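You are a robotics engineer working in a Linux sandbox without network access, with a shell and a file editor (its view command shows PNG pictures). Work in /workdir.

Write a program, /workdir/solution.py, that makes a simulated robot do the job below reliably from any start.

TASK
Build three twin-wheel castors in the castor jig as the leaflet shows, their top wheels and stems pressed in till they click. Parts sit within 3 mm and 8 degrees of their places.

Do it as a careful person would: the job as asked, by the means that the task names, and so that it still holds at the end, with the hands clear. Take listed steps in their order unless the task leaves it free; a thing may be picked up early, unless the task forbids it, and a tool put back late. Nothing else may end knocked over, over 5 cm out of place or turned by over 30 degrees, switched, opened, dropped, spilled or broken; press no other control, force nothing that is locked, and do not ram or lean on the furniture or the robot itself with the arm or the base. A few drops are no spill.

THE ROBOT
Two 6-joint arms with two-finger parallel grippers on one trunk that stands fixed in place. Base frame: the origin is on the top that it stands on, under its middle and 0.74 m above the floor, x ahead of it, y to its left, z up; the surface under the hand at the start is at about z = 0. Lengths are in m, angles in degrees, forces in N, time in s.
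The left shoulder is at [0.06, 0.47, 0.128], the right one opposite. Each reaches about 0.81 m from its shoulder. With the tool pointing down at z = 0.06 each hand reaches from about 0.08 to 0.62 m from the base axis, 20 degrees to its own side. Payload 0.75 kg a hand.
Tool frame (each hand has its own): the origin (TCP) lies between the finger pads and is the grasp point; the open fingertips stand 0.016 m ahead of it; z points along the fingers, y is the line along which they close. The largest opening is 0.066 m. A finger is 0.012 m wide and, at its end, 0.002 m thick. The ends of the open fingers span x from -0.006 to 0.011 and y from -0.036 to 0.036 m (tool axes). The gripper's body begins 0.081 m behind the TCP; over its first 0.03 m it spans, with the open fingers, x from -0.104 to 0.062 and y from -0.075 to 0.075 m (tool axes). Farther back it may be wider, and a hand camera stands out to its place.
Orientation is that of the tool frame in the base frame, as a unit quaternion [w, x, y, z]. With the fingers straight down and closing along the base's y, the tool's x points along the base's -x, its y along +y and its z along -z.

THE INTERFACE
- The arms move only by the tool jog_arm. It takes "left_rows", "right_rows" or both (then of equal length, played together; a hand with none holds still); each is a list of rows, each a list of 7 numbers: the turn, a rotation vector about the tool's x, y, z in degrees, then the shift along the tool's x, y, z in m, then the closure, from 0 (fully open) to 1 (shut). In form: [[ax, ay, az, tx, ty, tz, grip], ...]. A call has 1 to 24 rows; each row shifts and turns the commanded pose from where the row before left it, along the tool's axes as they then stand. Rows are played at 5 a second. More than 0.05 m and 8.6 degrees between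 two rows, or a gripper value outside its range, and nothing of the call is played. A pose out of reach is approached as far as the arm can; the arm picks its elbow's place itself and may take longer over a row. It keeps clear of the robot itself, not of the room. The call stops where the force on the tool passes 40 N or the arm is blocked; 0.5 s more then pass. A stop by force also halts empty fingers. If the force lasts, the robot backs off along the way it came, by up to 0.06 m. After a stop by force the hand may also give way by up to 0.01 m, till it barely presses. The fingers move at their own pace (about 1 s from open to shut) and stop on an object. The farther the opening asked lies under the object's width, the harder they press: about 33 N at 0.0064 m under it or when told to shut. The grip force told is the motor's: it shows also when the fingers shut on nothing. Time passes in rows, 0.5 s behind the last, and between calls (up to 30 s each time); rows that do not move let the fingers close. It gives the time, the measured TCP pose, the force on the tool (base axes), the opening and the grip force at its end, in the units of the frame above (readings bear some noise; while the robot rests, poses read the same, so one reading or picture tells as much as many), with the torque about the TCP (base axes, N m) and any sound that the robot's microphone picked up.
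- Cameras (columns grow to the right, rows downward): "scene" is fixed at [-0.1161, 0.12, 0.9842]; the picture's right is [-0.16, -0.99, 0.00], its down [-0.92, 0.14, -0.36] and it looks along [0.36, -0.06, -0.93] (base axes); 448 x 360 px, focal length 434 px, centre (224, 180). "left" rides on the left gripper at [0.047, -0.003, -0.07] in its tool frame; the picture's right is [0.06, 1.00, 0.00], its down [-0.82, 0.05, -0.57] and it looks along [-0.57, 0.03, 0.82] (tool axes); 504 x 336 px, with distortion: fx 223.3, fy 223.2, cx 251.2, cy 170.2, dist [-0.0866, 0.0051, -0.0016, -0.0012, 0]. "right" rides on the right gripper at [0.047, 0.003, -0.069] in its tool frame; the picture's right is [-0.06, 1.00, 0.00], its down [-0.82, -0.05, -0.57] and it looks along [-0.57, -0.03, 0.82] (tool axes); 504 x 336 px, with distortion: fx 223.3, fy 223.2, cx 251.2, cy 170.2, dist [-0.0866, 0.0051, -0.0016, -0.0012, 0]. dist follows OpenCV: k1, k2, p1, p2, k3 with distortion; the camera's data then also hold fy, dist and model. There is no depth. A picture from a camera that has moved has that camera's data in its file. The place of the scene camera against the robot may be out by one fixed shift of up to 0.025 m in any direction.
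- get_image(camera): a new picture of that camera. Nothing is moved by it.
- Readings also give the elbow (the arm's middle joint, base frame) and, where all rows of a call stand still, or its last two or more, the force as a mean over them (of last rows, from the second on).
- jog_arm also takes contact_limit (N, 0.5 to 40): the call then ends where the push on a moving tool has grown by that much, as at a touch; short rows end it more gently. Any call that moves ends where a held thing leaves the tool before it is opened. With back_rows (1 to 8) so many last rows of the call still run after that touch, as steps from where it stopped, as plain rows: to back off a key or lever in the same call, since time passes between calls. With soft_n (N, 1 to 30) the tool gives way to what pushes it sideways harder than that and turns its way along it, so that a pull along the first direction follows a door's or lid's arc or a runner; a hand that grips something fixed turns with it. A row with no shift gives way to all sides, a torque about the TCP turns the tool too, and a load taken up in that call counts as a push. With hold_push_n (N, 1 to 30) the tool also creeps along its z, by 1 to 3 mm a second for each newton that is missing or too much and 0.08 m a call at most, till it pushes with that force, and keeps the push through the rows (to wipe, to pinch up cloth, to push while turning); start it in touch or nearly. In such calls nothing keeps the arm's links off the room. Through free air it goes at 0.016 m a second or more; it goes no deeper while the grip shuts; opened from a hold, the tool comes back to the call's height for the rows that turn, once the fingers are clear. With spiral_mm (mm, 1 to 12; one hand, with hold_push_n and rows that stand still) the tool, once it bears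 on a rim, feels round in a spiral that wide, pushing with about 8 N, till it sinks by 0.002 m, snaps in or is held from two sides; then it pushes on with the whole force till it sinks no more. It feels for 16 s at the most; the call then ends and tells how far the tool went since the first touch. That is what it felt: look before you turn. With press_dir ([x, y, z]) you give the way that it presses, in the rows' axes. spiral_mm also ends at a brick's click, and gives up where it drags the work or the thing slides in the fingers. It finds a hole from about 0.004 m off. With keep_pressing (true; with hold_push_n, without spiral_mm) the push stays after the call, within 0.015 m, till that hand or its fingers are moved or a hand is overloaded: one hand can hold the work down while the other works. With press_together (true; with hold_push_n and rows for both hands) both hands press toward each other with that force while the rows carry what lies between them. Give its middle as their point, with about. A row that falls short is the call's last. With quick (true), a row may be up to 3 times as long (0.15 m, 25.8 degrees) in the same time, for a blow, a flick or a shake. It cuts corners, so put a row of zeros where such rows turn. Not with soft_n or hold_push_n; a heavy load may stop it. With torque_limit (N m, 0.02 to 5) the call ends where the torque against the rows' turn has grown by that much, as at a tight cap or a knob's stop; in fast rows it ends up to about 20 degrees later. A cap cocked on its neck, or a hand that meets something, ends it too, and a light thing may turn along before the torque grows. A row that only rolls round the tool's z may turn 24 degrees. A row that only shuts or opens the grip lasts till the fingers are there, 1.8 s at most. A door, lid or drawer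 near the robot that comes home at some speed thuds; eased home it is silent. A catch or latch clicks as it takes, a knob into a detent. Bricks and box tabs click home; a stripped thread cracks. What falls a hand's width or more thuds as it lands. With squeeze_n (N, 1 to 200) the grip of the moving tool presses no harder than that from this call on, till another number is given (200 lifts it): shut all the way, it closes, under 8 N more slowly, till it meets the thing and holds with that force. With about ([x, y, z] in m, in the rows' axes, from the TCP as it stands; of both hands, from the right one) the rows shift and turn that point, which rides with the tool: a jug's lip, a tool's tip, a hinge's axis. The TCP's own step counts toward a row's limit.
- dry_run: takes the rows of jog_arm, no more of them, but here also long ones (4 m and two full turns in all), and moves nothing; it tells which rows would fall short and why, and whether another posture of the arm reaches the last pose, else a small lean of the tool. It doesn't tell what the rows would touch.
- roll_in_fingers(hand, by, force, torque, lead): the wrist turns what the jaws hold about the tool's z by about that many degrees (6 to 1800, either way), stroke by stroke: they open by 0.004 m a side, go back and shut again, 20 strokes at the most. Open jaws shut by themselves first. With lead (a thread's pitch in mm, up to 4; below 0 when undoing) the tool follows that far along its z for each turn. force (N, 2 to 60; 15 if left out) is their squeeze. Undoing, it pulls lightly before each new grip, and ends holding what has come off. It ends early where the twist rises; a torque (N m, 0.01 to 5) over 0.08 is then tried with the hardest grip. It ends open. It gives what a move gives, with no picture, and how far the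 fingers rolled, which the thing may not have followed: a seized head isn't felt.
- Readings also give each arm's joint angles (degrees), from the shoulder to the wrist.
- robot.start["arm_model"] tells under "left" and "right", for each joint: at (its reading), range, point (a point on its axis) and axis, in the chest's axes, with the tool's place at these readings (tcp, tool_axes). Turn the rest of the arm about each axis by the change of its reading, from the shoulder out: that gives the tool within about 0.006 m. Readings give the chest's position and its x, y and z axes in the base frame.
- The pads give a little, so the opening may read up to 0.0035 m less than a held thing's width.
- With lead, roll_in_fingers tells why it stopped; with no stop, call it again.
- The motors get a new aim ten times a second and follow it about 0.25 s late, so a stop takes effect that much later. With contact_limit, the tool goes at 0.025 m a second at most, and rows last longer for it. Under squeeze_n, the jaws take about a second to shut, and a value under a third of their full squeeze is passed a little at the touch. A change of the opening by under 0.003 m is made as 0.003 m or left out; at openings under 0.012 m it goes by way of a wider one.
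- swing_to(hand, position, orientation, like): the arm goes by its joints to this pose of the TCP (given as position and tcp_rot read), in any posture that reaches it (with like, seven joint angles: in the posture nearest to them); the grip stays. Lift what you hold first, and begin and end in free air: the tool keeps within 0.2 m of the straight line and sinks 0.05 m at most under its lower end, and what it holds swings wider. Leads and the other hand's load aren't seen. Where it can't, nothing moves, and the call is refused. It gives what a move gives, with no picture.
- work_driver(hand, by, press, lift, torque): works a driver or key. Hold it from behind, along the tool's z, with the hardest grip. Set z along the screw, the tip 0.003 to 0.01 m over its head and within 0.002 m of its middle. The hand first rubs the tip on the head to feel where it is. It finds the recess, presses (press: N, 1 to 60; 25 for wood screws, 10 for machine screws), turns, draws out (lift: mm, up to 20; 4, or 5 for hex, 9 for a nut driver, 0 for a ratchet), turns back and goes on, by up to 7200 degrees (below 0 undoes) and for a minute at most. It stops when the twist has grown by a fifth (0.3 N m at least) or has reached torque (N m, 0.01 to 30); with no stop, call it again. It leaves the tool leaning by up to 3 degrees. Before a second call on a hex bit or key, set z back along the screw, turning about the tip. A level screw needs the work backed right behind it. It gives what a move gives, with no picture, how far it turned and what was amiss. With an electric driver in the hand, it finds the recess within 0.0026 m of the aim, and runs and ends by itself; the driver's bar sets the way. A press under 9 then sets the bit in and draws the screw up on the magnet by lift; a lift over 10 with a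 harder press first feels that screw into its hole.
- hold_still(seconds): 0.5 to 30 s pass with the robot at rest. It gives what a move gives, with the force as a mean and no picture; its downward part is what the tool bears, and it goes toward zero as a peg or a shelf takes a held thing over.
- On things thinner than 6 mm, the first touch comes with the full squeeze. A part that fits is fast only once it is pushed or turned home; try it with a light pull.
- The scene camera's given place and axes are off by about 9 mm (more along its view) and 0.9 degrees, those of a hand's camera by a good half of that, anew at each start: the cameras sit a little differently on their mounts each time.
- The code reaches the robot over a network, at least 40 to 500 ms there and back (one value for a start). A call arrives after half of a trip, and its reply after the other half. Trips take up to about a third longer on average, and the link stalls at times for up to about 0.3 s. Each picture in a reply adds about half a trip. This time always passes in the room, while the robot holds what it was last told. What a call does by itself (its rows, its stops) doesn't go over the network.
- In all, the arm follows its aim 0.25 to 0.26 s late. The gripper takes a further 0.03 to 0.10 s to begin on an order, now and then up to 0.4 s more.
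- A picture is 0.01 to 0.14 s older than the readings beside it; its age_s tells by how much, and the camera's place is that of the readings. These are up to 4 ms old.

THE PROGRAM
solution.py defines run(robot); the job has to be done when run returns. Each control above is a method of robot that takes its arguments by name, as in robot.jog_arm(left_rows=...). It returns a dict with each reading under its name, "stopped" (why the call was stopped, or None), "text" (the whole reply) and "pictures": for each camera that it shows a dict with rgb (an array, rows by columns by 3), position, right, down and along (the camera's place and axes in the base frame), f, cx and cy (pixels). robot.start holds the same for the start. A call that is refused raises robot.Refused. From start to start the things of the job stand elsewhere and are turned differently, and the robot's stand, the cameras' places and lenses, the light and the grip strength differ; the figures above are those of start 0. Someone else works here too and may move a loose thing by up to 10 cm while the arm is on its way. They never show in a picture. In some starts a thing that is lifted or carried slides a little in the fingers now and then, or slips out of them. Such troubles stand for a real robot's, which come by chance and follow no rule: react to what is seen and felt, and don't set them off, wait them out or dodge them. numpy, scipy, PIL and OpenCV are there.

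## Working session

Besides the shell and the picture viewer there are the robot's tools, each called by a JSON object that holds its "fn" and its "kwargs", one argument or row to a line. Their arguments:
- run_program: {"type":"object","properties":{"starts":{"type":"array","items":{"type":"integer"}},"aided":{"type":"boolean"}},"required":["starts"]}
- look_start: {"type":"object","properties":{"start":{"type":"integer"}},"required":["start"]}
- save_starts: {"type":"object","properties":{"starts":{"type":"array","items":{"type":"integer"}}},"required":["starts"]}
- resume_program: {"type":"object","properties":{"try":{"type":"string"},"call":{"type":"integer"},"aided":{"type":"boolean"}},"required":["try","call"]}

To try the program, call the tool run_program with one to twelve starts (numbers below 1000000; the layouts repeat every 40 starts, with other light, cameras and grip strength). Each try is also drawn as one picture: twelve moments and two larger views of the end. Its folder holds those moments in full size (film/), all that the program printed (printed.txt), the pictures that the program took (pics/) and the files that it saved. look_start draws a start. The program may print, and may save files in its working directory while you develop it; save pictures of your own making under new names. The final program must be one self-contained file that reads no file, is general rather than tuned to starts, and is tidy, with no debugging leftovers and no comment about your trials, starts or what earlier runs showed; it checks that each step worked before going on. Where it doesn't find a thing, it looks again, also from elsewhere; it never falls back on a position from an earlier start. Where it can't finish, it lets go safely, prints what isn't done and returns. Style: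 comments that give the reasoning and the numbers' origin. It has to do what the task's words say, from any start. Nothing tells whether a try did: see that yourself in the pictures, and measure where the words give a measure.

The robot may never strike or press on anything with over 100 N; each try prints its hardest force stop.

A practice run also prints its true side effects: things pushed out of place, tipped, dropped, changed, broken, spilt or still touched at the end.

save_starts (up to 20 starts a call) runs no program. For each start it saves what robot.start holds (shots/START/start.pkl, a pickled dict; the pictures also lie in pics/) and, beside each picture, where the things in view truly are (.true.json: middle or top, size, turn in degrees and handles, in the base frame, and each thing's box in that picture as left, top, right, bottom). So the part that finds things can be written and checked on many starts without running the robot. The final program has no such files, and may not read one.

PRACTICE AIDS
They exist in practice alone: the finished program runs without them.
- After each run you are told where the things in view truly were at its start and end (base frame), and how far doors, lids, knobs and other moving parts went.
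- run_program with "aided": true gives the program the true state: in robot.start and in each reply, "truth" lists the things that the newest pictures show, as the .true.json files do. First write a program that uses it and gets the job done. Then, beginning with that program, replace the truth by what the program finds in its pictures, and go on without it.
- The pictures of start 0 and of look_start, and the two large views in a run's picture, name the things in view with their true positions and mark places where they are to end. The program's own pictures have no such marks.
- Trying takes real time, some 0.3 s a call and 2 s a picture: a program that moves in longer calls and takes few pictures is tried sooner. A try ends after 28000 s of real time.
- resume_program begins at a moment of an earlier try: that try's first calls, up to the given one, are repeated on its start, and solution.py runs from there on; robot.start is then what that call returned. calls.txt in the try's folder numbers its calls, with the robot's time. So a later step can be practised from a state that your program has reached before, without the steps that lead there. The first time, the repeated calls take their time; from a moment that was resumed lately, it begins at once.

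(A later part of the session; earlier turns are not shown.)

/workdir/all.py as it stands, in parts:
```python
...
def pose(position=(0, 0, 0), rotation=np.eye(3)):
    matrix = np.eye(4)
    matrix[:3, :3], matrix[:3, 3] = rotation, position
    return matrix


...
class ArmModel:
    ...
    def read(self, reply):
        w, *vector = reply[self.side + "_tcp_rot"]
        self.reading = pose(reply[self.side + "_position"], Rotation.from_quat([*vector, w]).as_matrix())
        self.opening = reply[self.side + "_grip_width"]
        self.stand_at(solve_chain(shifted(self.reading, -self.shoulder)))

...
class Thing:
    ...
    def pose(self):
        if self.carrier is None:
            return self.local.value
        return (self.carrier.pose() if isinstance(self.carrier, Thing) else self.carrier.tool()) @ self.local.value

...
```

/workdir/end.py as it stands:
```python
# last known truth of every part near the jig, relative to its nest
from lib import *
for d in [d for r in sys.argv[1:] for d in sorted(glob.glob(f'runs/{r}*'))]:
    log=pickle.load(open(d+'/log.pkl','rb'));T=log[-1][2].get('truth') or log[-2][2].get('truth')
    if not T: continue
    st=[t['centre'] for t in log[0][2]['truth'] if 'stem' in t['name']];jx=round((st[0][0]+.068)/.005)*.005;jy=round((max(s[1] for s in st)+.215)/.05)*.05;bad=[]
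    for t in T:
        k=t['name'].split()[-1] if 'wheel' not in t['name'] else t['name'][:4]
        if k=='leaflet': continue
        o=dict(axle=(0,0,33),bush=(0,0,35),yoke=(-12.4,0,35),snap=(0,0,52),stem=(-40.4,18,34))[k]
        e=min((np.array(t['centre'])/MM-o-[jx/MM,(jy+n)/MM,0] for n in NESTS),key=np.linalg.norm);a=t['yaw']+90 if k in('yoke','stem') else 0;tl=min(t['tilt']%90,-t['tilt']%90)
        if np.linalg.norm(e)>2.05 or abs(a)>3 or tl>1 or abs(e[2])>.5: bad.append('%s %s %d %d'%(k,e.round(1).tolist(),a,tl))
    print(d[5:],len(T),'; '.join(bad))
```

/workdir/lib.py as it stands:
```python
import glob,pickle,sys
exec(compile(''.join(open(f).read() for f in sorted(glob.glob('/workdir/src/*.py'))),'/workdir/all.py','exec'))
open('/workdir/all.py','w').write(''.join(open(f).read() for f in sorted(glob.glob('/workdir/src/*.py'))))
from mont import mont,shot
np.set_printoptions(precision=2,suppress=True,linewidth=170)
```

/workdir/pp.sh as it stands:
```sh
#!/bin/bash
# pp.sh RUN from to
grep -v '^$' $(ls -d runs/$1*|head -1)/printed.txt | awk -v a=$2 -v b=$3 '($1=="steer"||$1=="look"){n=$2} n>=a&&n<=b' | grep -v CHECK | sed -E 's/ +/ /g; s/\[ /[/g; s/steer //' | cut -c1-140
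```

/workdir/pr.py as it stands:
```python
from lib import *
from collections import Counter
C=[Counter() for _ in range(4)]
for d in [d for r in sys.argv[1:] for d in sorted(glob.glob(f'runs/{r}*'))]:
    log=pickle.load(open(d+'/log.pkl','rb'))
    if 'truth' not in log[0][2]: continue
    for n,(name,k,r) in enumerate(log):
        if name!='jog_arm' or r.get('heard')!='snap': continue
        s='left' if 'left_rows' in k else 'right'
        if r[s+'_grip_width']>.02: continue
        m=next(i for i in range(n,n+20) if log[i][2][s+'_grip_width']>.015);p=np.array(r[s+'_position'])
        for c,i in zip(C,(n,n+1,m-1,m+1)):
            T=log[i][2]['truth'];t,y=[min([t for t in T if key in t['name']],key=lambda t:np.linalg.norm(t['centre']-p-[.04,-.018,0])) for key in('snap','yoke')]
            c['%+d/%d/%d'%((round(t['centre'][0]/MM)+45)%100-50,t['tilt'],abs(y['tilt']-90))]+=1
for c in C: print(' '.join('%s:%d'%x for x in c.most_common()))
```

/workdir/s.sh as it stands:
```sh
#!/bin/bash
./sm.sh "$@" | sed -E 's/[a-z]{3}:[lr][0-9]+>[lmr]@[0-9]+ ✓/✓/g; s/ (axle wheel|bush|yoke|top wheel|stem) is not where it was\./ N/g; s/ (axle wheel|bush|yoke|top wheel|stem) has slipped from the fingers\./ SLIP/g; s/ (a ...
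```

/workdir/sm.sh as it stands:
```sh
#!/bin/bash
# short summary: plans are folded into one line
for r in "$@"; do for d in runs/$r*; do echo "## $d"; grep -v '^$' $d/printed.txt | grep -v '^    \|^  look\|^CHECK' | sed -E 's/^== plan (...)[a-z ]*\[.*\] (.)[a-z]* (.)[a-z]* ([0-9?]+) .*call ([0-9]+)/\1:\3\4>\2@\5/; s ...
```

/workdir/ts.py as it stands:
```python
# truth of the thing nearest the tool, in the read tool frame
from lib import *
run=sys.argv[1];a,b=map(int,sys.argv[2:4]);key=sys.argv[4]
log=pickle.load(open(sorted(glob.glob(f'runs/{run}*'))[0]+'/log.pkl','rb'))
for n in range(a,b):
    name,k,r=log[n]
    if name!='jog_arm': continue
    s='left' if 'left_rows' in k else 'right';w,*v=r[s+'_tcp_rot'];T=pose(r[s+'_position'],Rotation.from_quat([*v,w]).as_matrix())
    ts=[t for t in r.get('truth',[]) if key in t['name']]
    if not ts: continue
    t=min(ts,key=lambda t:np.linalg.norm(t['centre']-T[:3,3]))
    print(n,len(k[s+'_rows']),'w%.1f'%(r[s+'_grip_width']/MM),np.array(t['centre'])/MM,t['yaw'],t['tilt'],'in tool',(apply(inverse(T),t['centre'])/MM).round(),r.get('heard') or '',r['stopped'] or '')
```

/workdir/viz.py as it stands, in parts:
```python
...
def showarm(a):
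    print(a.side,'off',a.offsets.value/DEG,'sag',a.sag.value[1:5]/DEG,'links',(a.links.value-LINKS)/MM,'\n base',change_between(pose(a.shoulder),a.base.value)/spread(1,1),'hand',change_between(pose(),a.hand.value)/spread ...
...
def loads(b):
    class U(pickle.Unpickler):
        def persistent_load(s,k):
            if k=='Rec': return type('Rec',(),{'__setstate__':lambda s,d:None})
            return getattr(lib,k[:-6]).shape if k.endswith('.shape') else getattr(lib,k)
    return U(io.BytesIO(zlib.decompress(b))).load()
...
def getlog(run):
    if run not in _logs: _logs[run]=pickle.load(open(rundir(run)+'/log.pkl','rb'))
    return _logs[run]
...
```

{"fn": "run_program", "kwargs": {
  "starts": [71,72,73,74,78,54,58,59,60,47,44,48],
  "aided": true
}}

```text
start 71: the program ran to its end; ended at 826 s after 536 calls; force stops 0; side effects: none; picture: runs/028_start71/film.png
truly, at the start (base frame, m): axle wheel middle [0.502, 0.196, 0.021], turned 148.0 degrees; brass bush middle [0.349, 0.248, 0.008], turned 130.0 degrees; castor yoke middle [0.318, 0.063, 0.008], turned -67.0 degrees; axle wheel middle [0.166, -0.141, 0.021], turned 129.0 degrees; brass bush middle [0.216, 0.104, 0.008], turned 89.0 degrees; castor yoke middle [0.288, 0.236, 0.008], turned -103.0 degrees; axle wheel middle [0.191, 0.266, 0.021], turned 159.0 degrees; brass bush middle [0.155, 0.126, 0.008], turned -131.0 degrees; castor yoke middle [0.467, 0.288, 0.008], turned -95.0 degrees; snap wheel middle [0.168, -0.236, 0.008], turned 174.0 degrees; castor stem middle [0.237, -0.315, 0.021], turned -90.0 degrees; snap wheel middle [0.323, -0.491, 0.008], turned 45.0 degrees; castor stem middle [0.237, -0.361, 0.021], turned -90.0 degrees; snap wheel middle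 [0.452, -0.414, 0.008], turned -34.0 degrees; castor stem middle [0.237, -0.406, 0.021], turned -90.0 degrees; leaflet middle [0.586, -0.096, 0.133], turned -96.0 degrees
truly, at the end (base frame, m): axle wheel middle [0.306, -0.1, 0.033], turned 102.0 degrees; castor yoke middle [0.293, -0.101, 0.035], turned -90.0 degrees; axle wheel middle [0.306, -0.185, 0.033], turned 103.0 degrees; brass bush middle [0.306, -0.1, 0.035], turned 71.0 degrees; castor yoke middle [0.293, -0.015, 0.035], turned -90.0 degrees; axle wheel middle [0.306, -0.015, 0.033], turned 97.0 degrees; brass bush middle [0.306, -0.185, 0.035], turned -154.0 degrees; castor yoke middle [0.294, -0.186, 0.035], turned -91.0 degrees; snap wheel middle [0.306, -0.015, 0.052], turned 172.0 degrees; castor stem middle [0.265, 0.003, 0.034], turned -91.0 degrees; snap wheel middle [0.306, -0.185, 0.052], turned 91.0 degrees; castor stem middle [0.266, -0.167, 0.034], turned -91.0 degrees; snap wheel middle [0.306, -0.1, 0.052], turned 25.0 degrees; castor stem middle [0.265, -0.083, 0.034], turned -90.0 degrees

start 72: the program ran to its end; ended at 795 s after 490 calls; force stops 0; side effects: none; picture: runs/028_start72/film.png
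truly, at the start (base frame, m): axle wheel middle [0.296, 0.279, 0.021], turned -153.0 degrees; castor yoke middle [0.446, 0.205, 0.008], turned -104.0 degrees; axle wheel middle [0.424, 0.104, 0.021], turned 48.0 degrees; brass bush middle [0.252, 0.211, 0.008], turned 36.0 degrees; castor yoke middle [0.273, 0.363, 0.008], turned -78.0 degrees; axle wheel middle [0.256, 0.474, 0.021], turned -28.0 degrees; brass bush middle [0.361, 0.124, 0.008], turned 98.0 degrees; castor yoke middle [0.473, 0.421, 0.008], turned -51.0 degrees; snap wheel middle [0.146, -0.199, 0.008], turned -109.0 degrees; castor stem middle [0.237, -0.164, 0.021], turned -90.0 degrees; snap wheel middle [0.171, -0.008, 0.008], turned -40.0 degrees; castor stem middle [0.237, -0.211, 0.021], turned -90.0 degrees; snap wheel middle [0.396, -0.296, 0.008], turned 115.0 degrees; castor stem middle [0.237, -0.256, 0.021], turned -90.0 degrees; leaflet middle [0.609, -0.024, 0.133], turned -89.0 degrees
truly, at the end (base frame, m): axle wheel middle [0.306, 0.05, 0.033], turned 177.0 degrees; castor yoke middle [0.293, -0.035, 0.035], turned -91.0 degrees; axle wheel middle [0.306, -0.035, 0.033], turned 31.0 degrees; castor yoke middle [0.293, 0.134, 0.035], turned -89.0 degrees; axle wheel middle [0.306, 0.135, 0.033], turned -73.0 degrees; castor yoke middle [0.293, 0.049, 0.035], turned -89.0 degrees; snap wheel middle [0.306, -0.035, 0.052], turned -128.0 degrees; castor stem middle [0.266, -0.017, 0.034], turned -91.0 degrees; snap wheel middle [0.306, 0.135, 0.052], turned -11.0 degrees; castor stem middle [0.265, 0.152, 0.034], turned -88.0 degrees; snap wheel middle [0.306, 0.05, 0.052], turned 139.0 degrees; castor stem middle [0.265, 0.067, 0.034], turned -88.0 degrees

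start 73: the program ran to its end; ended at 741 s after 494 calls; force stops 0; side effects: none; picture: runs/028_start73/film.png
truly, at the start (base frame, m): axle wheel middle [0.294, 0.318, 0.021], turned -95.0 degrees; brass bush middle [0.503, 0.191, 0.008], turned -139.0 degrees; castor yoke middle [0.36, 0.129, 0.008], turned -113.0 degrees; axle wheel middle [0.582, 0.273, 0.021], turned 177.0 degrees; brass bush middle [0.406, 0.055, 0.008], turned -6.0 degrees; castor yoke middle [0.296, 0.235, 0.008], turned -124.0 degrees; axle wheel middle [0.214, 0.135, 0.021], turned -146.0 degrees; brass bush middle [0.368, 0.272, 0.008], turned 164.0 degrees; castor yoke middle [0.464, 0.327, 0.008], turned -82.0 degrees; snap wheel middle [0.201, -0.031, 0.008], turned 73.0 degrees; castor stem middle [0.237, -0.265, 0.021], turned -90.0 degrees; snap wheel middle [0.237, -0.47, 0.008], turned -168.0 degrees; castor stem middle [0.237, -0.311, 0.021], turned -90.0 degrees; snap wheel middle [0.358, -0.375, 0.008], turned -147.0 degrees; castor stem middle [0.237, -0.356, 0.021], turned -90.0 degrees; leaflet middle [0.583, -0.083, 0.133], turned -96.0 degrees
truly, at the end (base frame, m): axle wheel middle [0.305, 0.035, 0.033], turned -122.0 degrees; castor yoke middle [0.293, -0.05, 0.035], turned -91.0 degrees; axle wheel middle [0.306, -0.05, 0.033], turned 131.0 degrees; castor yoke middle [0.294, -0.135, 0.035], turned -91.0 degrees; axle wheel middle [0.306, -0.135, 0.033], turned -164.0 degrees; castor yoke middle [0.293, 0.034, 0.035], turned -89.0 degrees; snap wheel middle [0.305, 0.035, 0.052], turned 75.0 degrees; castor stem middle [0.266, -0.032, 0.034], turned -91.0 degrees; snap wheel middle [0.306, -0.135, 0.052], turned -109.0 degrees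; castor stem middle [0.266, -0.116, 0.034], turned -91.0 degrees; snap wheel middle [0.306, -0.05, 0.052], turned -107.0 degrees; castor stem middle [0.265, 0.052, 0.034], turned -89.0 degrees

start 74: the program ran to its end; ended at 736 s after 518 calls; force stops 0; side effects: none; picture: runs/028_start74/film.png
truly, at the start (base frame, m): axle wheel middle [0.241, 0.068, 0.021], turned -38.0 degrees; brass bush middle [0.379, 0.249, 0.008], turned 97.0 degrees; castor yoke middle [0.363, 0.101, 0.008], turned -81.0 degrees; axle wheel middle [0.157, 0.304, 0.021], turned -162.0 degrees; brass bush middle [0.394, -0.177, 0.008], turned -146.0 degrees; castor yoke middle [0.422, 0.182, 0.008], turned -104.0 degrees; axle wheel middle [0.41, 0.01, 0.021], turned -83.0 degrees; brass bush middle [0.031, 0.1, 0.008], turned 119.0 degrees; castor yoke middle [0.378, 0.303, 0.008], turned -88.0 degrees; snap wheel middle [0.218, -0.213, 0.008], turned 141.0 degrees; castor stem middle [0.237, -0.315, 0.021], turned -90.0 degrees; snap wheel middle [0.13, -0.299, 0.008], turned -72.0 degrees; castor stem middle [0.237, -0.361, 0.021], turned -90.0 degrees; snap wheel middle [0.452, -0.318, 0.008], turned 176.0 degrees; castor stem middle [0.237, -0.406, 0.021], turned -90.0 degrees; leaflet middle [0.57, -0.052, 0.133], turned -88.0 degrees
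truly, at the end (base frame, m): axle wheel middle [0.306, -0.1, 0.033], turned -53.0 degrees; castor yoke middle [0.293, -0.184, 0.035], turned -92.0 degrees; axle wheel middle [0.306, -0.015, 0.033], turned -163.0 degrees; brass bush middle [0.306, -0.184, 0.035], turned -158.0 degrees; castor yoke middle [0.294, -0.1, 0.035], turned -90.0 degrees; axle wheel middle [0.305, -0.184, 0.033], turned -98.0 degrees; brass bush middle [0.306, -0.1, 0.035], turned -153.0 degrees; castor yoke middle [0.294, -0.015, 0.035], turned -91.0 degrees; snap wheel middle [0.306, -0.015, 0.052], turned -177.0 degrees; castor stem middle [0.266, 0.003, 0.034], turned -91.0 degrees; snap wheel middle [0.306, -0.1, 0.052], turned -88.0 degrees; castor stem middle [0.266, -0.082, 0.034], turned -90.0 degrees; snap wheel middle [0.305, -0.184, 0.052], turned -21.0 degrees; castor stem middle [0.266, -0.165, 0.034], turned -91.0 degrees

start 78: the program ran to its end; ended at 916 s after 514 calls; force stops 0; side effects: none; picture: runs/028_start78/film.png
truly, at the start (base frame, m): axle wheel middle [0.177, 0.165, 0.021], turned 135.0 degrees; brass bush middle [0.448, 0.328, 0.008], turned -42.0 degrees; castor yoke middle [0.418, 0.115, 0.008], turned -90.0 degrees; axle wheel middle [0.402, -0.027, 0.021], turned -105.0 degrees; brass bush middle [0.366, 0.027, 0.008], turned 95.0 degrees; castor yoke middle [0.496, 0.184, 0.008], turned -73.0 degrees; axle wheel middle [0.206, 0.26, 0.021], turned 64.0 degrees; brass bush middle [0.474, 0.425, 0.008], turned -38.0 degrees; castor yoke middle [0.357, 0.213, 0.008], turned -104.0 degrees; snap wheel middle [0.376, -0.159, 0.008], turned 166.0 degrees; castor stem middle [0.237, -0.264, 0.021], turned -90.0 degrees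; snap wheel middle [0.324, -0.33, 0.008], turned 121.0 degrees; castor stem middle [0.237, -0.311, 0.021], turned -90.0 degrees; snap wheel middle [0.291, -0.453, 0.008], turned 15.0 degrees; castor stem middle [0.237, -0.356, 0.021], turned -90.0 degrees; leaflet middle [0.59, -0.119, 0.133], turned -87.0 degrees
truly, at the end (base frame, m): axle wheel middle [0.306, 0.035, 0.033], turned 136.0 degrees; castor yoke middle [0.292, -0.051, 0.035], turned -91.0 degrees; axle wheel middle [0.306, -0.135, 0.033], turned -108.0 degrees; castor yoke middle [0.294, -0.135, 0.035], turned -93.0 degrees; axle wheel middle [0.305, -0.051, 0.033], turned 63.0 degrees; castor yoke middle [0.293, 0.034, 0.035], turned -90.0 degrees; snap wheel middle [0.306, -0.135, 0.052], turned -155.0 degrees; castor stem middle [0.265, 0.052, 0.034], turned -90.0 degrees; snap wheel middle [0.306, 0.035, 0.052], turned 152.0 degrees; castor stem middle [0.267, -0.115, 0.034], turned -93.0 degrees; snap wheel middle [0.305, -0.05, 0.052], turned 74.0 degrees; castor stem middle [0.264, -0.032, 0.034], turned -91.0 degrees

start 54: the program ran to its end; ended at 771 s after 461 calls; force stops 0; side effects: none; picture: runs/028_start54/film.png
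truly, at the start (base frame, m): axle wheel middle [0.066, 0.082, 0.021], turned -115.0 degrees; brass bush middle [0.481, 0.336, 0.008], turned 143.0 degrees; castor yoke middle [0.331, 0.268, 0.008], turned -100.0 degrees; axle wheel middle [0.083, 0.243, 0.021], turned 20.0 degrees; brass bush middle [0.309, 0.096, 0.008], turned 141.0 degrees; castor yoke middle [0.318, 0.366, 0.008], turned -102.0 degrees; axle wheel middle [0.233, 0.549, 0.021], turned -31.0 degrees; brass bush middle [0.249, 0.48, 0.008], turned -20.0 degrees; castor yoke middle [0.352, 0.451, 0.008], turned -84.0 degrees; snap wheel middle [0.405, -0.304, 0.008], turned 87.0 degrees; castor stem middle [0.187, -0.114, 0.021], turned -90.0 degrees; snap wheel middle [0.331, 0.034, 0.008], turned 100.0 degrees; castor stem middle [0.187, -0.161, 0.021], turned -90.0 degrees; snap wheel middle [0.301, -0.112, 0.008], turned 108.0 degrees; castor stem middle [0.187, -0.206, 0.021], turned -90.0 degrees; leaflet middle [0.522, 0.056, 0.133], turned -90.0 degrees
truly, at the end (base frame, m): axle wheel middle [0.255, 0.185, 0.033], turned -172.0 degrees; castor yoke middle [0.243, 0.184, 0.035], turned -89.0 degrees; axle wheel middle [0.256, 0.015, 0.033], turned 35.0 degrees; castor yoke middle [0.243, 0.098, 0.035], turned -89.0 degrees; axle wheel middle [0.255, 0.099, 0.033], turned -121.0 degrees; castor yoke middle [0.243, 0.014, 0.035], turned -90.0 degrees; snap wheel middle [0.256, 0.015, 0.052], turned 131.0 degrees; castor stem middle [0.215, 0.202, 0.034], turned -89.0 degrees; snap wheel middle [0.255, 0.185, 0.052], turned 43.0 degrees; castor stem middle [0.215, 0.116, 0.034], turned -89.0 degrees; snap wheel middle [0.255, 0.099, 0.052], turned 123.0 degrees; castor stem middle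 [0.215, 0.032, 0.034], turned -90.0 degrees

start 58: the program ran to its end; ended at 904 s after 502 calls; force stops 0; side effects: none; picture: runs/028_start58/film.png
truly, at the start (base frame, m): axle wheel middle [0.285, 0.068, 0.021], turned 89.0 degrees; brass bush middle [0.352, -0.142, 0.008], turned 142.0 degrees; castor yoke middle [0.384, 0.036, 0.008], turned -76.0 degrees; axle wheel middle [0.172, 0.304, 0.021], turned 158.0 degrees; brass bush middle [0.219, -0.003, 0.008], turned -83.0 degrees; castor yoke middle [0.288, 0.213, 0.008], turned -94.0 degrees; axle wheel middle [0.141, -0.179, 0.021], turned 145.0 degrees; brass bush middle [0.192, 0.147, 0.008], turned 168.0 degrees; castor yoke middle [0.397, 0.229, 0.008], turned -70.0 degrees; snap wheel middle [0.136, -0.275, 0.008], turned 31.0 degrees; castor stem middle [0.237, -0.314, 0.021], turned -90.0 degrees; snap wheel middle [0.369, -0.385, 0.008], turned -173.0 degrees; castor stem middle [0.237, -0.361, 0.021], turned -90.0 degrees; snap wheel middle [0.274, -0.518, 0.008], turned 73.0 degrees; castor stem middle [0.237, -0.406, 0.021], turned -90.0 degrees
truly, at the end (base frame, m): axle wheel middle [0.306, -0.185, 0.033], turned 73.0 degrees; brass bush middle [0.306, -0.1, 0.035], turned -153.0 degrees; castor yoke middle [0.294, -0.1, 0.035], turned -90.0 degrees; axle wheel middle [0.306, -0.015, 0.033], turned 147.0 degrees; brass bush middle [0.306, -0.185, 0.035], turned -113.0 degrees; castor yoke middle [0.293, -0.015, 0.035], turned -91.0 degrees; axle wheel middle [0.306, -0.1, 0.033], turned 128.0 degrees; castor yoke middle [0.293, -0.185, 0.035], turned -92.0 degrees; snap wheel middle [0.306, -0.015, 0.052], turned 26.0 degrees; castor stem middle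 [0.266, 0.004, 0.034], turned -92.0 degrees; snap wheel middle [0.306, -0.1, 0.052], turned -131.0 degrees; castor stem middle [0.266, -0.082, 0.034], turned -90.0 degrees; snap wheel middle [0.306, -0.185, 0.052], turned 123.0 degrees; castor stem middle [0.266, -0.166, 0.034], turned -91.0 degrees

start 59: the program ran to its end; ended at 1956 s after 915 calls; force stops 0; side effects: none; picture: runs/028_start59/film.png
truly, at the start (base frame, m): axle wheel middle [0.222, 0.071, 0.021], turned 165.0 degrees; brass bush middle [0.288, 0.401, 0.008], turned -116.0 degrees; castor yoke middle [0.36, 0.172, 0.008], turned -83.0 degrees; axle wheel middle [0.212, 0.458, 0.021], turned 88.0 degrees; castor yoke middle [0.278, 0.299, 0.008], turned -96.0 degrees; axle wheel middle [0.274, 0.173, 0.021], turned -118.0 degrees; brass bush middle [0.565, 0.331, 0.008], turned -102.0 degrees; castor yoke middle [0.456, 0.344, 0.008], turned -77.0 degrees; snap wheel middle [0.189, -0.375, 0.008], turned -69.0 degrees; castor stem middle [0.237, -0.215, 0.021], turned -90.0 degrees; snap wheel middle [0.372, 0.03, 0.008], turned 17.0 degrees; castor stem middle [0.237, -0.261, 0.021], turned -90.0 degrees; snap wheel middle [0.391, -0.239, 0.008], turned -180.0 degrees; castor stem middle [0.237, -0.306, 0.021], turned -90.0 degrees; leaflet middle [0.579, -0.07, 0.133], turned -94.0 degrees
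truly, at the end (base frame, m): axle wheel middle [0.306, -0.085, 0.033], turned 147.0 degrees; castor yoke middle [0.293, -0.085, 0.035], turned -91.0 degrees; axle wheel middle [0.306, 0.085, 0.033], turned 29.0 degrees; castor yoke middle [0.293, 0.084, 0.035], turned -90.0 degrees; axle wheel middle [0.308, -0.002, 0.037], turned -120.0 degrees; castor yoke middle [0.295, 0.0, 0.037], turned -96.0 degrees; snap wheel middle [0.305, 0.0, 0.055], turned -40.0 degrees; castor stem middle [0.261, 0.021, 0.025], turned -104.0 degrees; snap wheel middle [0.306, 0.085, 0.052], turned -26.0 degrees; castor stem middle [0.265, 0.102, 0.034], turned -89.0 degrees; snap wheel middle [0.306, -0.085, 0.052], turned 163.0 degrees; castor stem middle [0.266, -0.066, 0.034], turned -90.0 degrees

start 60: the program ran to its end; ended at 3002 s after 1270 calls; force stops 1, the hardest at 40 N; side effects: none; picture: runs/028_start60/film.png
truly, at the start (base frame, m): axle wheel middle [0.154, 0.097, 0.021], turned 180.0 degrees; brass bush middle [0.37, -0.015, 0.008], turned 119.0 degrees; castor yoke middle [0.37, 0.194, 0.008], turned -76.0 degrees; axle wheel middle [0.186, 0.429, 0.021], turned -119.0 degrees; brass bush middle [0.379, 0.117, 0.008], turned -97.0 degrees; castor yoke middle [0.336, 0.332, 0.008], turned -99.0 degrees; axle wheel middle [0.519, 0.279, 0.021], turned -71.0 degrees; brass bush middle [0.213, 0.273, 0.008], turned 14.0 degrees; castor yoke middle [0.398, 0.458, 0.008], turned -63.0 degrees; snap wheel middle [0.484, -0.324, 0.008], turned -110.0 degrees; castor stem middle [0.237, -0.164, 0.021], turned -90.0 degrees; snap wheel middle [0.217, -0.032, 0.008], turned 3.0 degrees; castor stem middle [0.237, -0.211, 0.021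], turned -90.0 degrees; snap wheel middle [0.26, -0.403, 0.008], turned 151.0 degrees; castor stem middle [0.237, -0.256, 0.021], turned -90.0 degrees; leaflet middle [0.554, 0.005, 0.133], turned -85.0 degrees
truly, at the end (base frame, m): axle wheel middle [0.306, 0.05, 0.033], turned 82.0 degrees; brass bush middle [0.37, -0.015, 0.008], turned 119.0 degrees; castor yoke middle [0.37, 0.194, 0.008], turned -76.0 degrees; axle wheel middle [0.186, 0.439, 0.021], turned -130.0 degrees; brass bush middle [0.379, 0.117, 0.008], turned -97.0 degrees; castor yoke middle [0.336, 0.332, 0.008], turned -99.0 degrees; axle wheel middle [0.305, 0.136, 0.033], turned 154.0 degrees; brass bush middle [0.213, 0.273, 0.008], turned 14.0 degrees; castor yoke middle [0.398, 0.458, 0.008], turned -63.0 degrees; castor stem middle [0.237, -0.164, 0.021], turned -90.0 degrees; snap wheel middle [0.217, -0.032, 0.008], turned 3.0 degrees; castor stem middle [0.237, -0.211, 0.021], turned -90.0 degrees; snap wheel middle [0.26, -0.403, 0.008], turned 151.0 degrees; castor stem middle [0.237, -0.256, 0.021], turned -90.0 degrees

start 47: the program ran to its end; ended at 927 s after 556 calls; force stops 0; side effects: none; picture: runs/028_start47/film.png
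truly, at the start (base frame, m): axle wheel middle [0.095, -0.076, 0.021], turned 1.0 degrees; brass bush middle [0.372, -0.127, 0.008], turned 137.0 degrees; castor yoke middle [0.288, 0.143, 0.008], turned -73.0 degrees; axle wheel middle [0.457, 0.332, 0.021], turned -78.0 degrees; castor yoke middle [0.366, 0.243, 0.008], turned -71.0 degrees; axle wheel middle [0.22, 0.333, 0.021], turned -179.0 degrees; brass bush middle [0.19, -0.008, 0.008], turned 155.0 degrees; castor yoke middle [0.447, 0.249, 0.008], turned -95.0 degrees; snap wheel middle [0.357, -0.424, 0.008], turned 71.0 degrees; castor stem middle [0.187, -0.264, 0.021], turned -90.0 degrees; snap wheel middle [0.246, -0.499, 0.008], turned 154.0 degrees; castor stem middle [0.187, -0.311, 0.021], turned -90.0 degrees; snap wheel middle [0.104, -0.236, 0.008], turned 81.0 degrees; castor stem middle [0.187, -0.356, 0.021], turned -90.0 degrees; leaflet middle [0.534, -0.053, 0.133], turned -94.0 degrees
truly, at the end (base frame, m): axle wheel middle [0.256, -0.135, 0.033], turned 75.0 degrees; castor yoke middle [0.243, 0.034, 0.035], turned -90.0 degrees; axle wheel middle [0.256, -0.051, 0.033], turned -135.0 degrees; castor yoke middle [0.243, -0.051, 0.035], turned -89.0 degrees; axle wheel middle [0.255, 0.034, 0.033], turned 166.0 degrees; castor yoke middle [0.243, -0.134, 0.035], turned -92.0 degrees; snap wheel middle [0.256, -0.135, 0.052], turned 116.0 degrees; castor stem middle [0.216, -0.115, 0.034], turned -92.0 degrees; snap wheel middle [0.255, 0.034, 0.052], turned -154.0 degrees; castor stem middle [0.215, 0.052, 0.034], turned -89.0 degrees; snap wheel middle [0.256, -0.051, 0.052], turned 68.0 degrees; castor stem middle [0.215, -0.033, 0.034], turned -89.0 degrees

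start 44: the program ran to its end; ended at 1032 s after 552 calls; force stops 0; side effects: none; picture: runs/028_start44/film.png
truly, at the start (base frame, m): axle wheel middle [0.522, 0.352, 0.021], turned 43.0 degrees; castor yoke middle [0.374, 0.225, 0.008], turned -89.0 degrees; axle wheel middle [0.295, 0.337, 0.021], turned -112.0 degrees; brass bush middle [0.512, 0.509, 0.008], turned 32.0 degrees; castor yoke middle [0.399, 0.388, 0.008], turned -100.0 degrees; axle wheel middle [0.165, 0.167, 0.021], turned -13.0 degrees; brass bush middle [0.379, 0.1, 0.008], turned 124.0 degrees; castor yoke middle [0.301, 0.502, 0.008], turned -77.0 degrees; snap wheel middle [0.377, -0.049, 0.008], turned -149.0 degrees; castor stem middle [0.237, -0.115, 0.021], turned -90.0 degrees; snap wheel middle [0.337, -0.151, 0.008], turned 173.0 degrees; castor stem middle [0.237, -0.161, 0.021], turned -90.0 degrees; snap wheel middle [0.298, -0.308, 0.008], turned -162.0 degrees; castor stem middle [0.237, -0.206, 0.021], turned -90.0 degrees; leaflet middle [0.544, 0.046, 0.133], turned -92.0 degrees
truly, at the end (base frame, m): axle wheel middle [0.306, 0.1, 0.033], turned -20.0 degrees; castor yoke middle [0.293, 0.014, 0.035], turned -90.0 degrees; axle wheel middle [0.306, 0.015, 0.033], turned -144.0 degrees; castor yoke middle [0.293, 0.099, 0.035], turned -90.0 degrees; axle wheel middle [0.306, 0.185, 0.033], turned 15.0 degrees; castor yoke middle [0.294, 0.184, 0.035], turned -90.0 degrees; snap wheel middle [0.306, 0.1, 0.052], turned -133.0 degrees; castor stem middle [0.266, 0.202, 0.034], turned -90.0 degrees; snap wheel middle [0.306, 0.185, 0.052], turned 141.0 degrees; castor stem middle [0.265, 0.033, 0.034], turned -90.0 degrees; snap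 wheel middle [0.306, 0.015, 0.052], turned -134.0 degrees; castor stem middle [0.265, 0.118, 0.034], turned -89.0 degrees

start 48: the program ran to its end; ended at 806 s after 482 calls; force stops 0; side effects: none; picture: runs/028_start48/film.png
truly, at the start (base frame, m): axle wheel middle [0.093, -0.004, 0.021], turned -17.0 degrees; brass bush middle [0.042, 0.324, 0.008], turned -75.0 degrees; castor yoke middle [0.296, 0.128, 0.008], turned -77.0 degrees; axle wheel middle [0.174, -0.049, 0.021], turned 68.0 degrees; brass bush middle [0.057, 0.17, 0.008], turned 152.0 degrees; castor yoke middle [0.258, 0.27, 0.008], turned -71.0 degrees; axle wheel middle [0.239, 0.379, 0.021], turned 104.0 degrees; brass bush middle [0.234, 0.137, 0.008], turned -58.0 degrees; castor yoke middle [0.343, 0.346, 0.008], turned -68.0 degrees; snap wheel middle [0.319, -0.487, 0.008], turned -76.0 degrees; castor stem middle [0.187, -0.264, 0.021], turned -90.0 degrees; snap wheel middle [0.29, -0.338, 0.008], turned 3.0 degrees; castor stem middle [0.187, -0.311, 0.021], turned -90.0 degrees; snap wheel middle [0.013, -0.307, 0.008], turned 118.0 degrees; castor stem middle [0.187, -0.356, 0.021], turned -90.0 degrees; leaflet middle [0.48, -0.008, 0.133], turned -88.0 degrees
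truly, at the end (base frame, m): axle wheel middle [0.256, -0.05, 0.033], turned 43.0 degrees; castor yoke middle [0.243, -0.135, 0.035], turned -91.0 degrees; axle wheel middle [0.256, -0.135, 0.033], turned 52.0 degrees; castor yoke middle [0.243, 0.034, 0.035], turned -90.0 degrees; axle wheel middle [0.256, 0.035, 0.033], turned 54.0 degrees; castor yoke middle [0.243, -0.05, 0.035], turned -90.0 degrees; snap wheel middle [0.256, -0.05, 0.052], turned -16.0 degrees; castor stem middle [0.215, -0.032, 0.034], turned -90.0 degrees; snap wheel middle [0.256, 0.035, 0.052], turned 44.0 degrees; castor stem middle [0.216, -0.116, 0.034], turned -91.0 degrees; snap wheel middle [0.256, -0.135, 0.052], turned 72.0 degrees; castor stem middle [0.215, 0.052, 0.034], turned -89.0 degrees
```

```bash
cd /workdir && ./s.sh 028; python end.py 028 | cut -c1-200; python pr.py 028
```

```text
## runs/028_start44
✓✓✓✓✓✓yok:l0>l@175 yoke has shifted in the fingers. T@187 chk1 EX@197(0/90,z8,e6) ✓✓✓✓top:r2>m@303 T@312 ✓✓ste:r0>r@372 miss16 ✓ste:r0>m@433 miss12 ✓ste:l0>l@483 miss14 miss13 ✓chk1 chk1 chk1 
## runs/028_start47
✓✓✓✓✓✓✓✓yok:l21>r@208 T@219 yok:r0>r@229 N EX@236(0/90,z8,e4) yok:l14>r@245 T@256 ✓top:r0>r@289 miss8 miss8 ✓✓top:r0>l@359 miss7 ✓✓✓✓chk1 chk1 chk1 
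## runs/028_start48
✓✓✓chk1 ✓✓✓✓yok:l0>m@191 miss16 ✓yok:l15>r@224 T@233 ✓✓✓✓✓✓✓chk1 chk1 chk1 
## runs/028_start54
✓✓✓✓✓✓✓✓✓✓✓✓✓✓ste:l0>l@405 chk1 ✓chk1 chk1 chk1 
## runs/028_start58
✓✓✓✓✓✓✓yok:l16>m@191 T@200 ✓yok:l14>m@236 T@246 ✓✓✓✓✓✓✓chk1 chk1 chk1 
## runs/028_start59
✓✓✓✓✓✓✓✓yok:l14>r@219 T@230 ✓✓✓✓✓chk1 ✓ste:r0>m@436 stem is not in its socket. chk1 EX@504(140a/112,z25,e27) NOWAY EX@517(100a/112,z25,e21) NOWAY EX@541(83/112,z25,e19) NOWAY EX@567(47a/112,z25,e19) NOWAY EX@591(83/112,z25,e19) NOWAY EX@617(105a/112,z25,e26) NOWAY EX@633(48a/112,z25,e17) NOWAY EX@647(83/112,z25,e19) NOWAY EX@670(38a/112,z25,e24) NOWAY EX@686(83/112,z25,e19) NOWAY EX@710(67a/112,z25,e23) NOWAY EX@734(55a/112,z25,e19) NOWAY EX@750(83/112,z25,e19) NOWAY EX@784(47a/112,z25,e20) NOWAY EX@807(83/112,z25,e19) NOWAY EX@831(83/112,z25,e19) NOWAY EX@847(35a/112,z25,e38) NOWAY EX@863(83/112,z25,e19) NOWAY EX@887(36a/112,z25,e25) NOWAY EX@903(83/112,z25,e18) NOWAY GIVING UP the work does not get on Not done: the stem of the middle castor. 
## runs/028_start60
axl:l1>r@34 GRIP EX@54(0/0,z21,e3) axl:l1>r@63 GRIP EX@78(0/0,z21,e3) axl:l1>r@87 axle wheel has shifted in the fingers. T@104 solution.py:1483: RuntimeWarning: invalid value encountered in scalar subtract   cost += min(way[1].cost / 2 + onward[way] + self.best_spin(*way, rest, [arm.held])[0] SLIP EX@107(0a/0,z39,e3) axl:l5>m@117 GRIP EX@139(none/0,z21,e7) axl:l0>m@195 T@212 EX@220(0/0,z21,e2) ✓✓Setback: no axle wheel is to be found. Setback: no axle wheel is to be found. Setback: no axle wheel is to be found. Setback: no axle wheel is to be found. Setback: no axle wheel is to be found. Setback: no axle wheel is to be found. Setback: no axle wheel is to be found. Setback: no axle wheel is to be found. Setback: no axle wheel is to be found.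 Setback: no axle wheel is to be found. Setback: no axle wheel is to be found. Setback: no axle wheel is to be found. Setback: no axle wheel is to be f
## runs/028_start71
✓✓✓✓✓✓✓yok:l0>r@216 T@226 ✓yok:l15>m@258 T@270 ✓✓✓✓✓chk1 ✓✓chk1 chk1 chk1 
## runs/028_start72
✓✓✓✓✓bus:l1>r@146 N EX@148(0/0,z8,e3) ✓yok:l0>l@180 miss17 ✓✓✓✓✓✓✓chk1 ✓✓chk1 chk1 chk1 
## runs/028_start73
axl:l0>l@19 miss6 ✓✓✓✓✓✓✓✓yok:l0>r@220 T@230 ✓✓✓✓✓chk1 ✓ste:r0>l@431 miss13 ✓chk1 chk1 chk1 
## runs/028_start74
✓✓✓✓✓✓yok:l0>l@157 miss18 miss17 miss17 ✓yok:l14>r@206 T@216 ✓✓top:r0>m@275 miss5 ✓top:r0>l@311 miss11 ✓✓✓ste:r0>m@411 miss14 ✓✓chk1 chk1 chk1 chk1 
## runs/028_start78
✓✓✓✓✓✓✓✓yok:l0>r@247 T@261 ✓✓✓✓✓chk1 ✓✓chk1 chk1 chk1 
028_start44 12 
028_start47 12 stem [1.4, 2.0, 0.0] -2 1
028_start48 15 
028_start54 12 
028_start58 15 yoke [0.4, 0.0, 0.0] -2 2; stem [1.4, 1.0, 0.0] -1 2
028_start59 12 axle [3.0, -2.0, 4.0] 0 10; yoke [2.4, 0.0, 2.0] -6 11; snap [0.0, 0.0, 3.0] 0 10; stem [-3.6, 3.0, -9.0] -14 22
028_start60 15 bush [65.0, 20.0, -27.0] 0 0; yoke [77.4, 59.0, -27.0] 14 0; axle [-119.0, 304.0, -12.0] 0 0; bush [74.0, -18.0, -27.0] 0 0; yoke [43.4, 197.0, -27.0] -9 0; bush [-92.0, 138.0, -27.0] 0
028_start71 15 
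028_start72 12 
028_start73 15 
028_start74 14 stem [1.4, 2.0, 0.0] -1 1
028_start78 12 yoke [-0.6, -1.0, 0.0] -1 2; stem [2.4, 2.0, 0.0] -3 1; stem [-0.6, 0.0, 0.0] -1 2
+1/0/2:15 -49/0/2:6 +1/0/1:6 -49/0/1:2 -49/1/2:1 +0/1/2:1 +2/1/1:1
+1/1/1:9 +1/0/1:7 -49/0/2:4 +1/0/2:4 -49/0/1:2 -49/1/1:2 -49/1/2:1 +3/4/2:1 +0/0/2:1 +2/3/1:1
+1/0/1:7 +1/1/1:6 -49/0/2:3 +1/0/2:2 -49/0/1:2 -50/1/2:2 -49/1/1:2 +0/1/3:2 +0/0/2:2 +4/4/3:1 +1/2/1:1 +2/3/1:1 +1/1/0:1
+1/0/1:19 -49/0/1:6 -50/0/1:3 +0/0/1:2 +1/0/2:1 +0/0/2:1
```

```bash
cd /workdir && ./pp.sh 028_start59 446 482; python ts.py 028_start59 452 482 stem | cut -c1-42 | paste - - -; python ts.py 028_start59 456 482 snap | cut -c1-42 | paste - - -
```

```text
 446 [-0.9 0.7 0.7 0.2 0.6 -0.7] 34 push 0 [1.1, 2.4, -4.6] z 13.2 x 230.0 
 447 [0.3 -0.1 0.7 -0. 0.3 -0.4] 34 push 0 [-0.3, 0.8, -4.1] z 13.2 x 231.2 
 look 449 right ji le st* held [0.1 -0. 0.1 0. -0.3 -0.2] 14.4
 look 452 right ji le st* to* yo* held [-0. 0. 0.1 0. 0. -0.2] 14.4
 453 [0.1 -2. -1.4 -0.3 -0. -0.2] 0134 push 0 [-2.1, -6.4, 1.3] z 33.8 x 258.4 
 454 [-0.5 -0.7 -1.4 0.1 0.2 -0.4] 134 push 0 [4.1, 10.7, -2.3] z 33.8 x 257.7 
 455 [-0.4 -0.6 -1. 0.2 0.2 -0.4] 134 push 0 [1.1, 5.7, -4.9] z 34.2 x 257.8 
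 456 [-0.5 -0.4 -0.5 0.2 0.2 -0.4] 134 push 0 [1.8, 5.1, -4.3] z 34.7 x 257.7 
 457 [1.2 0.5 0.6 0.8 -0.7 -0.5] 0134 push 0 [3.5, 8.5, -1.0] z 35.8 x 264.4 
 458 [0.9 -0.2 0.1 1.5 -0.5 -0.2] 01345 push 0 [-2.2, -3.7, 1.8] z 35.3 x 270.7 
 459 [-1.8 1.9 0. 2.3 -0.6 0. ] 0134 push 0 [2.1, 5.5, 5.0] z 35.2 x 273.4 
 look 463 right ji le yo* st* to* yo* 
 look 465 right ji le st* st* st* to* yo* 
 466 [-0.2 0.4 -0. -0.7 0.5 0.4] 0134 push 0 [-5.3, -13.8, -0.1] z 41.1 x 243.2 
 467 [0.1 0.5 -1. -1.6 0.7 0.4] 0134 push 0 [-4.4, -15.5, -0.7] z 27.2 x 243.5 
 468 [0.3 -0.9 -1.1 -2.1 0.6 0.3] 0134 push 0 [2.0, 1.6, -5.4] z 27.1 x 243.7 
 469 [-0.8 0.7 1.2 -1.5 0.5 0.6] 134 push 0 [3.2, 9.0, -3.4] z 29.3 x 242.6 
 470 [0. 1.9 0.9 -1.4 0.2 0.6] 134 push 0 [-1.6, -6.6, 1.9] z 29.0 x 243.4 
 471 [-0.1 -0.1 -1.2 -2. 0.3 0.6] 134 push 0 [-2.7, -6.6, 1.4] z 27.0 x 243.2 
 472 [-0.2 -1.5 0.3 -2.2 0.3 0.6] 134 push 0 [1.4, 4.6, -5.7] z 28.4 x 243.2 
 look 473 right ji le st* to* yo* 
Setback: the stem is not in its socket.
 look 479 left ji le yo* st* yo* 
chk1
 look 481 left ji le to* to* to* 
453 2 w14.4 [243.  17.  33.] -90.0 90 in t	454 2 w14.4 [242.  18.  33.] -90.0 89 in t	455 2 w14.4 [243.  18.  33.] -90.0 89 in t
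456 2 w14.4 [243.  18.  34.] -90.0 89 in t	457 2 w14.4 [249.  19.  34.] -91.0 90 in t	458 2 w14.4 [255.  18.  34.] -90.0 90 in t
459 2 w14.4 [258.  20.  34.] -90.0 90 in t	460 2 w14.4 [258.  20.  34.] -90.0 90 in t	461 3 w27.0 [257.  21.  31.] -97.0 103 in 
462 8 w27.4 [257.  21.  31.] -97.0 103 in 	464 7 w22.3 [257.  21.  31.] -97.0 103 in 	466 2 w22.3 [257.  21.  31.] -97.0 103 in 
467 2 w22.3 [257.  21.  31.] -97.0 103 in 	468 2 w22.3 [257.  21.  31.] -97.0 103 in 	469 2 w22.3 [257.  21.  31.] -97.0 103 in 
470 2 w22.3 [257.  21.  31.] -97.0 103 in 	471 2 w22.3 [257.  21.  31.] -97.0 103 in 	472 2 w22.3 [257.  21.  31.] -97.0 103 in 
474 3 w0.0 [261.  21.  25.] -104.0 112 in 	475 3 w23.0 [261.  21.  25.] -104.0 112 in	476 7 w23.0 [261.  21.  25.] -104.0 112 in
477 22 w23.0 [266. -66.  34.] -90.0 91 in 	478 21 w65.9 [261.  21.  25.] -104.0 112 i	480 19 w65.9 [265. 102.  34.] -89.0 91 in 
456 2 w14.4 [305.  -1.  52.] -39.0 0 in to	457 2 w14.4 [305.  -1.  52.] -39.0 0 in to	458 2 w14.4 [305.  -1.  52.] -39.0 0 in to
459 2 w14.4 [305.  -1.  52.] -39.0 0 in to	460 2 w14.4 [305.  -1.  52.] -39.0 0 in to	461 3 w27.0 [305.  -1.  52.] -39.0 0 in to
462 8 w27.4 [305.  -1.  52.] -39.0 0 in to	464 7 w22.3 [305.  -1.  52.] -39.0 0 in to	466 2 w22.3 [305.  -1.  52.] -39.0 0 in to
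467 2 w22.3 [305.  -1.  52.] -39.0 0 in to	468 2 w22.3 [305.  -1.  52.] -39.0 0 in to	469 2 w22.3 [305.  -1.  52.] -39.0 0 in to
470 2 w22.3 [305.  -1.  52.] -39.0 0 in to	471 2 w22.3 [305.  -1.  52.] -39.0 0 in to	472 2 w22.3 [305.  -1.  52.] -39.0 0 in to
474 3 w0.0 [305.   0.  55.] -40.0 10 in to	475 3 w23.0 [305.   0.  55.] -40.0 10 in t	476 7 w23.0 [305.   0.  55.] -40.0 10 in t
477 22 w23.0 [306. -85.  52.] 163.0 0 in t	478 21 w65.9 [305.   0.  55.] -40.0 10 in 	480 19 w65.9 [306.  85.  52.] -26.0 0 in t
```

```bash
cd /workdir && ./pp.sh 028_start60 0 53; python ts.py 028_start60 34 53 axle;python - <<'E'
from viz import *
a=loads(open('runs/028_start60/look_0036.bin','rb').read());showarm(a);print(a.world.jig.pose()[:3,3])
E
```

```text
 look 6 left 
 look 8 left 
 look 10 left 
 look 14 right 
 look 16 right 
 look 18 right 
 look 21 right ji to st st st bu to to 
 look 23 right ji le bu bu to 
 look 26 right ax 
 look 28 right ji le to ax bu bu bu ax to 
 look 30 right le to 
 look 33 left ji ax bu yo bu ax bu yo yo 
== plan axle wheel [155.64 98.55] right left 1 0.8s call 34
 look 35 left to st st st ax 
 38 [0.1 -2.1 5.7 -0.5 -0.1 -0.1] 134 push 0 [-2.7, 8.6, 12.6] z 26.7 x 161.7 
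 39 [0.3 -2.4 5.6 -0.3 -0.4 -0.3] 134 push 0 [-1.3, 6.3, 10.4] z 26.6 x 161.9 
 40 [0.8 -3.9 5.5 -1.1 -0.6 -0.3] 234 push 0 [-1.3, 0.0, 19.7] z 26.6 x 162.4 
 41 [1. -3.7 5.6 -1. -0.6 -0.3] 134 push 0 [-0.3, -0.2, 13.6] z 26.7 x 162.6 
 42 [1.1 -3.4 5.5 -0.9 -0.7 -0.4] 134 push 0 [-1.5, -1.1, 18.3] z 26.6 x 162.6 
 43 [1.1 -3.4 5.5 -0.9 -0.7 -0.4] 134 push 0 [-1.2, 2.2, 21.0] z 26.6 x 162.6 
 look 44 left to st st ax 
 45 [-0.9 -0.4 4.7 -0.9 -0.4 0.1] 0134 push 0 [-3.3, 4.3, 24.1] z 25.8 x 162.3 
 46 [-0.6 -0.6 4.7 -1. -0.5 -0. ] 134 push 0 [-2.9, 5.5, 25.4] z 25.8 x 162.5 
 47 [-0.1 -0.9 4.4 -1.1 -0.6 -0.2] 134 push 0 [-2.3, 0.7, 29.1] z 25.4 x 163.1 
 48 [0.1 -1.2 4.5 -1.1 -0.6 -0.2] 134 push 0 [-3.6, 8.9, 27.9] z 25.6 x 163.3 
 49 [0.3 -1.3 4.4 -1.1 -0.6 -0.2] 134 push 0 [-3.3, 7.1, 29.9] z 25.5 x 163.5 
 50 [0.3 -1.6 4.6 -1.1 -0.5 -0.1] 134 push 0 [-4.3, 9.5, 33.1] z 25.7 x 163.4 
Setback: the fingers have not closed well on the axle wheel.
34 17 w20.5 [154.  97.  21.] 180.0 0 in tool [ 6. -1. 35.]  
36 5 w20.5 [154.  97.  21.] 180.0 0 in tool [16. -8. 26.]  
37 7 w20.5 [154.  96.  21.] 180.0 0 in tool [12. -8.  8.]  
38 2 w20.5 [155.  95.  21.] 180.0 0 in tool [12. -7.  8.]  
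39 2 w20.5 [155.  95.  21.] 180.0 0 in tool [13. -7.  8.]  
40 2 w20.5 [155.  93.  21.] 180.0 1 in tool [12. -8.  8.]  
41 2 w20.5 [155.  93.  21.] 180.0 0 in tool [12. -8.  8.]  
42 2 w20.5 [156.  94.  21.] 179.0 0 in tool [12. -7.  8.]  
43 2 w20.5 [156.  94.  21.] 179.0 0 in tool [12. -7.  8.]  
45 2 w20.5 [156.  94.  21.] 180.0 0 in tool [12. -7.  8.]  
46 2 w20.5 [156.  94.  21.] 180.0 0 in tool [13. -7.  8.]  
47 2 w20.5 [156.  93.  21.] 180.0 0 in tool [12. -8.  8.]  
48 2 w20.5 [156.  93.  21.] 180.0 0 in tool [12. -8.  8.]  
49 2 w20.5 [156.  93.  21.] 180.0 0 in tool [12. -8.  7.]  
50 2 w20.5 [157.  93.  21.] 180.0 0 in tool [12. -7.  8.]  
51 3 w3.3 [160.  93.  21.] 175.0 0 in tool [13. -2.  8.]  
52 3 w17.4 [163.  93.  21.] 175.0 0 in tool [13.  2.  8.]  Traceback (most recent call last):
  File "<stdin>", line 2, in <module>
FileNotFoundError: [Errno 2] No such file or directory: 'runs/028_start60/look_0036.bin'
```

```bash
cd /workdir && python - <<'E'
from viz import *
for r,n in(('60',8),('60',35),('60',44),('59',452)):
    a=loads(open('runs/028_start%s/look_%04d.bin'%(r,n),'rb').read());showarm(a);print(a.finger_looks,a.opening)
log=getlog('028_start60');print([log[n][2]['left_grip_width'] for n in (0,5,7,9,32)],[log[n][2]['right_grip_width'] for n in (0,13,15,17)])
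E
python viz.py 028_start60 f33 f35 f44
```

```text
left off [0. 0. 0. 0. 0. 0.] sag [0. 0. 0. 0.] links [0. 0. 0.] 
 base [0. 0. 0. 0. 0. 0.] hand [0. 0. 0. 0. 0. 0.] mount [ 33.94   2.48 -38.32]
1 0.066
left off [ 0.81 -0.94 -1.23 -0.55  1.72 -1.63] sag [-0.01 -0.28 -0.03 -0.  ] links [ 0.32  0.24 -0.2 ] 
 base [-1.72 -0.52  3.9   0.25  0.09  0.03] hand [ 3.12 -2.14 -0.14  0.06  0.13 -0.03] mount [ 41.94  -5.24 -53.34]
4 0.0205
left off [ 0.48 -1.19  0.08 -0.37  0.61 -1.82] sag [ 0.22 -0.28  0.02  0.1 ] links [ 0.29  1.03 -0.43] 
 base [-2.    0.74  5.67  0.11 -0.    0.02] hand [ 3.34 -2.17 -0.32 -0.03 -0.05 -0.04] mount [ 42.77  -6.07 -54.82]
4 0.0205
right off [-0.37 -0.27  0.38  2.32 -1.75  0.59] sag [ 0.11 -0.09  0.17 -0.08] links [-0.39  0.57 -0.15] 
 base [-6.9  -2.97 -0.17  0.04 -0.1  -0.01] hand [-0.03  0.12 -0.1  -0.14  0.3   0.  ] mount [ 47.96   4.5  -74.  ]
4 0.0144
[0.066, 0.066, 0.066, 0.066, 0.066] [0.066, 0.066, 0.066, 0.066]
```

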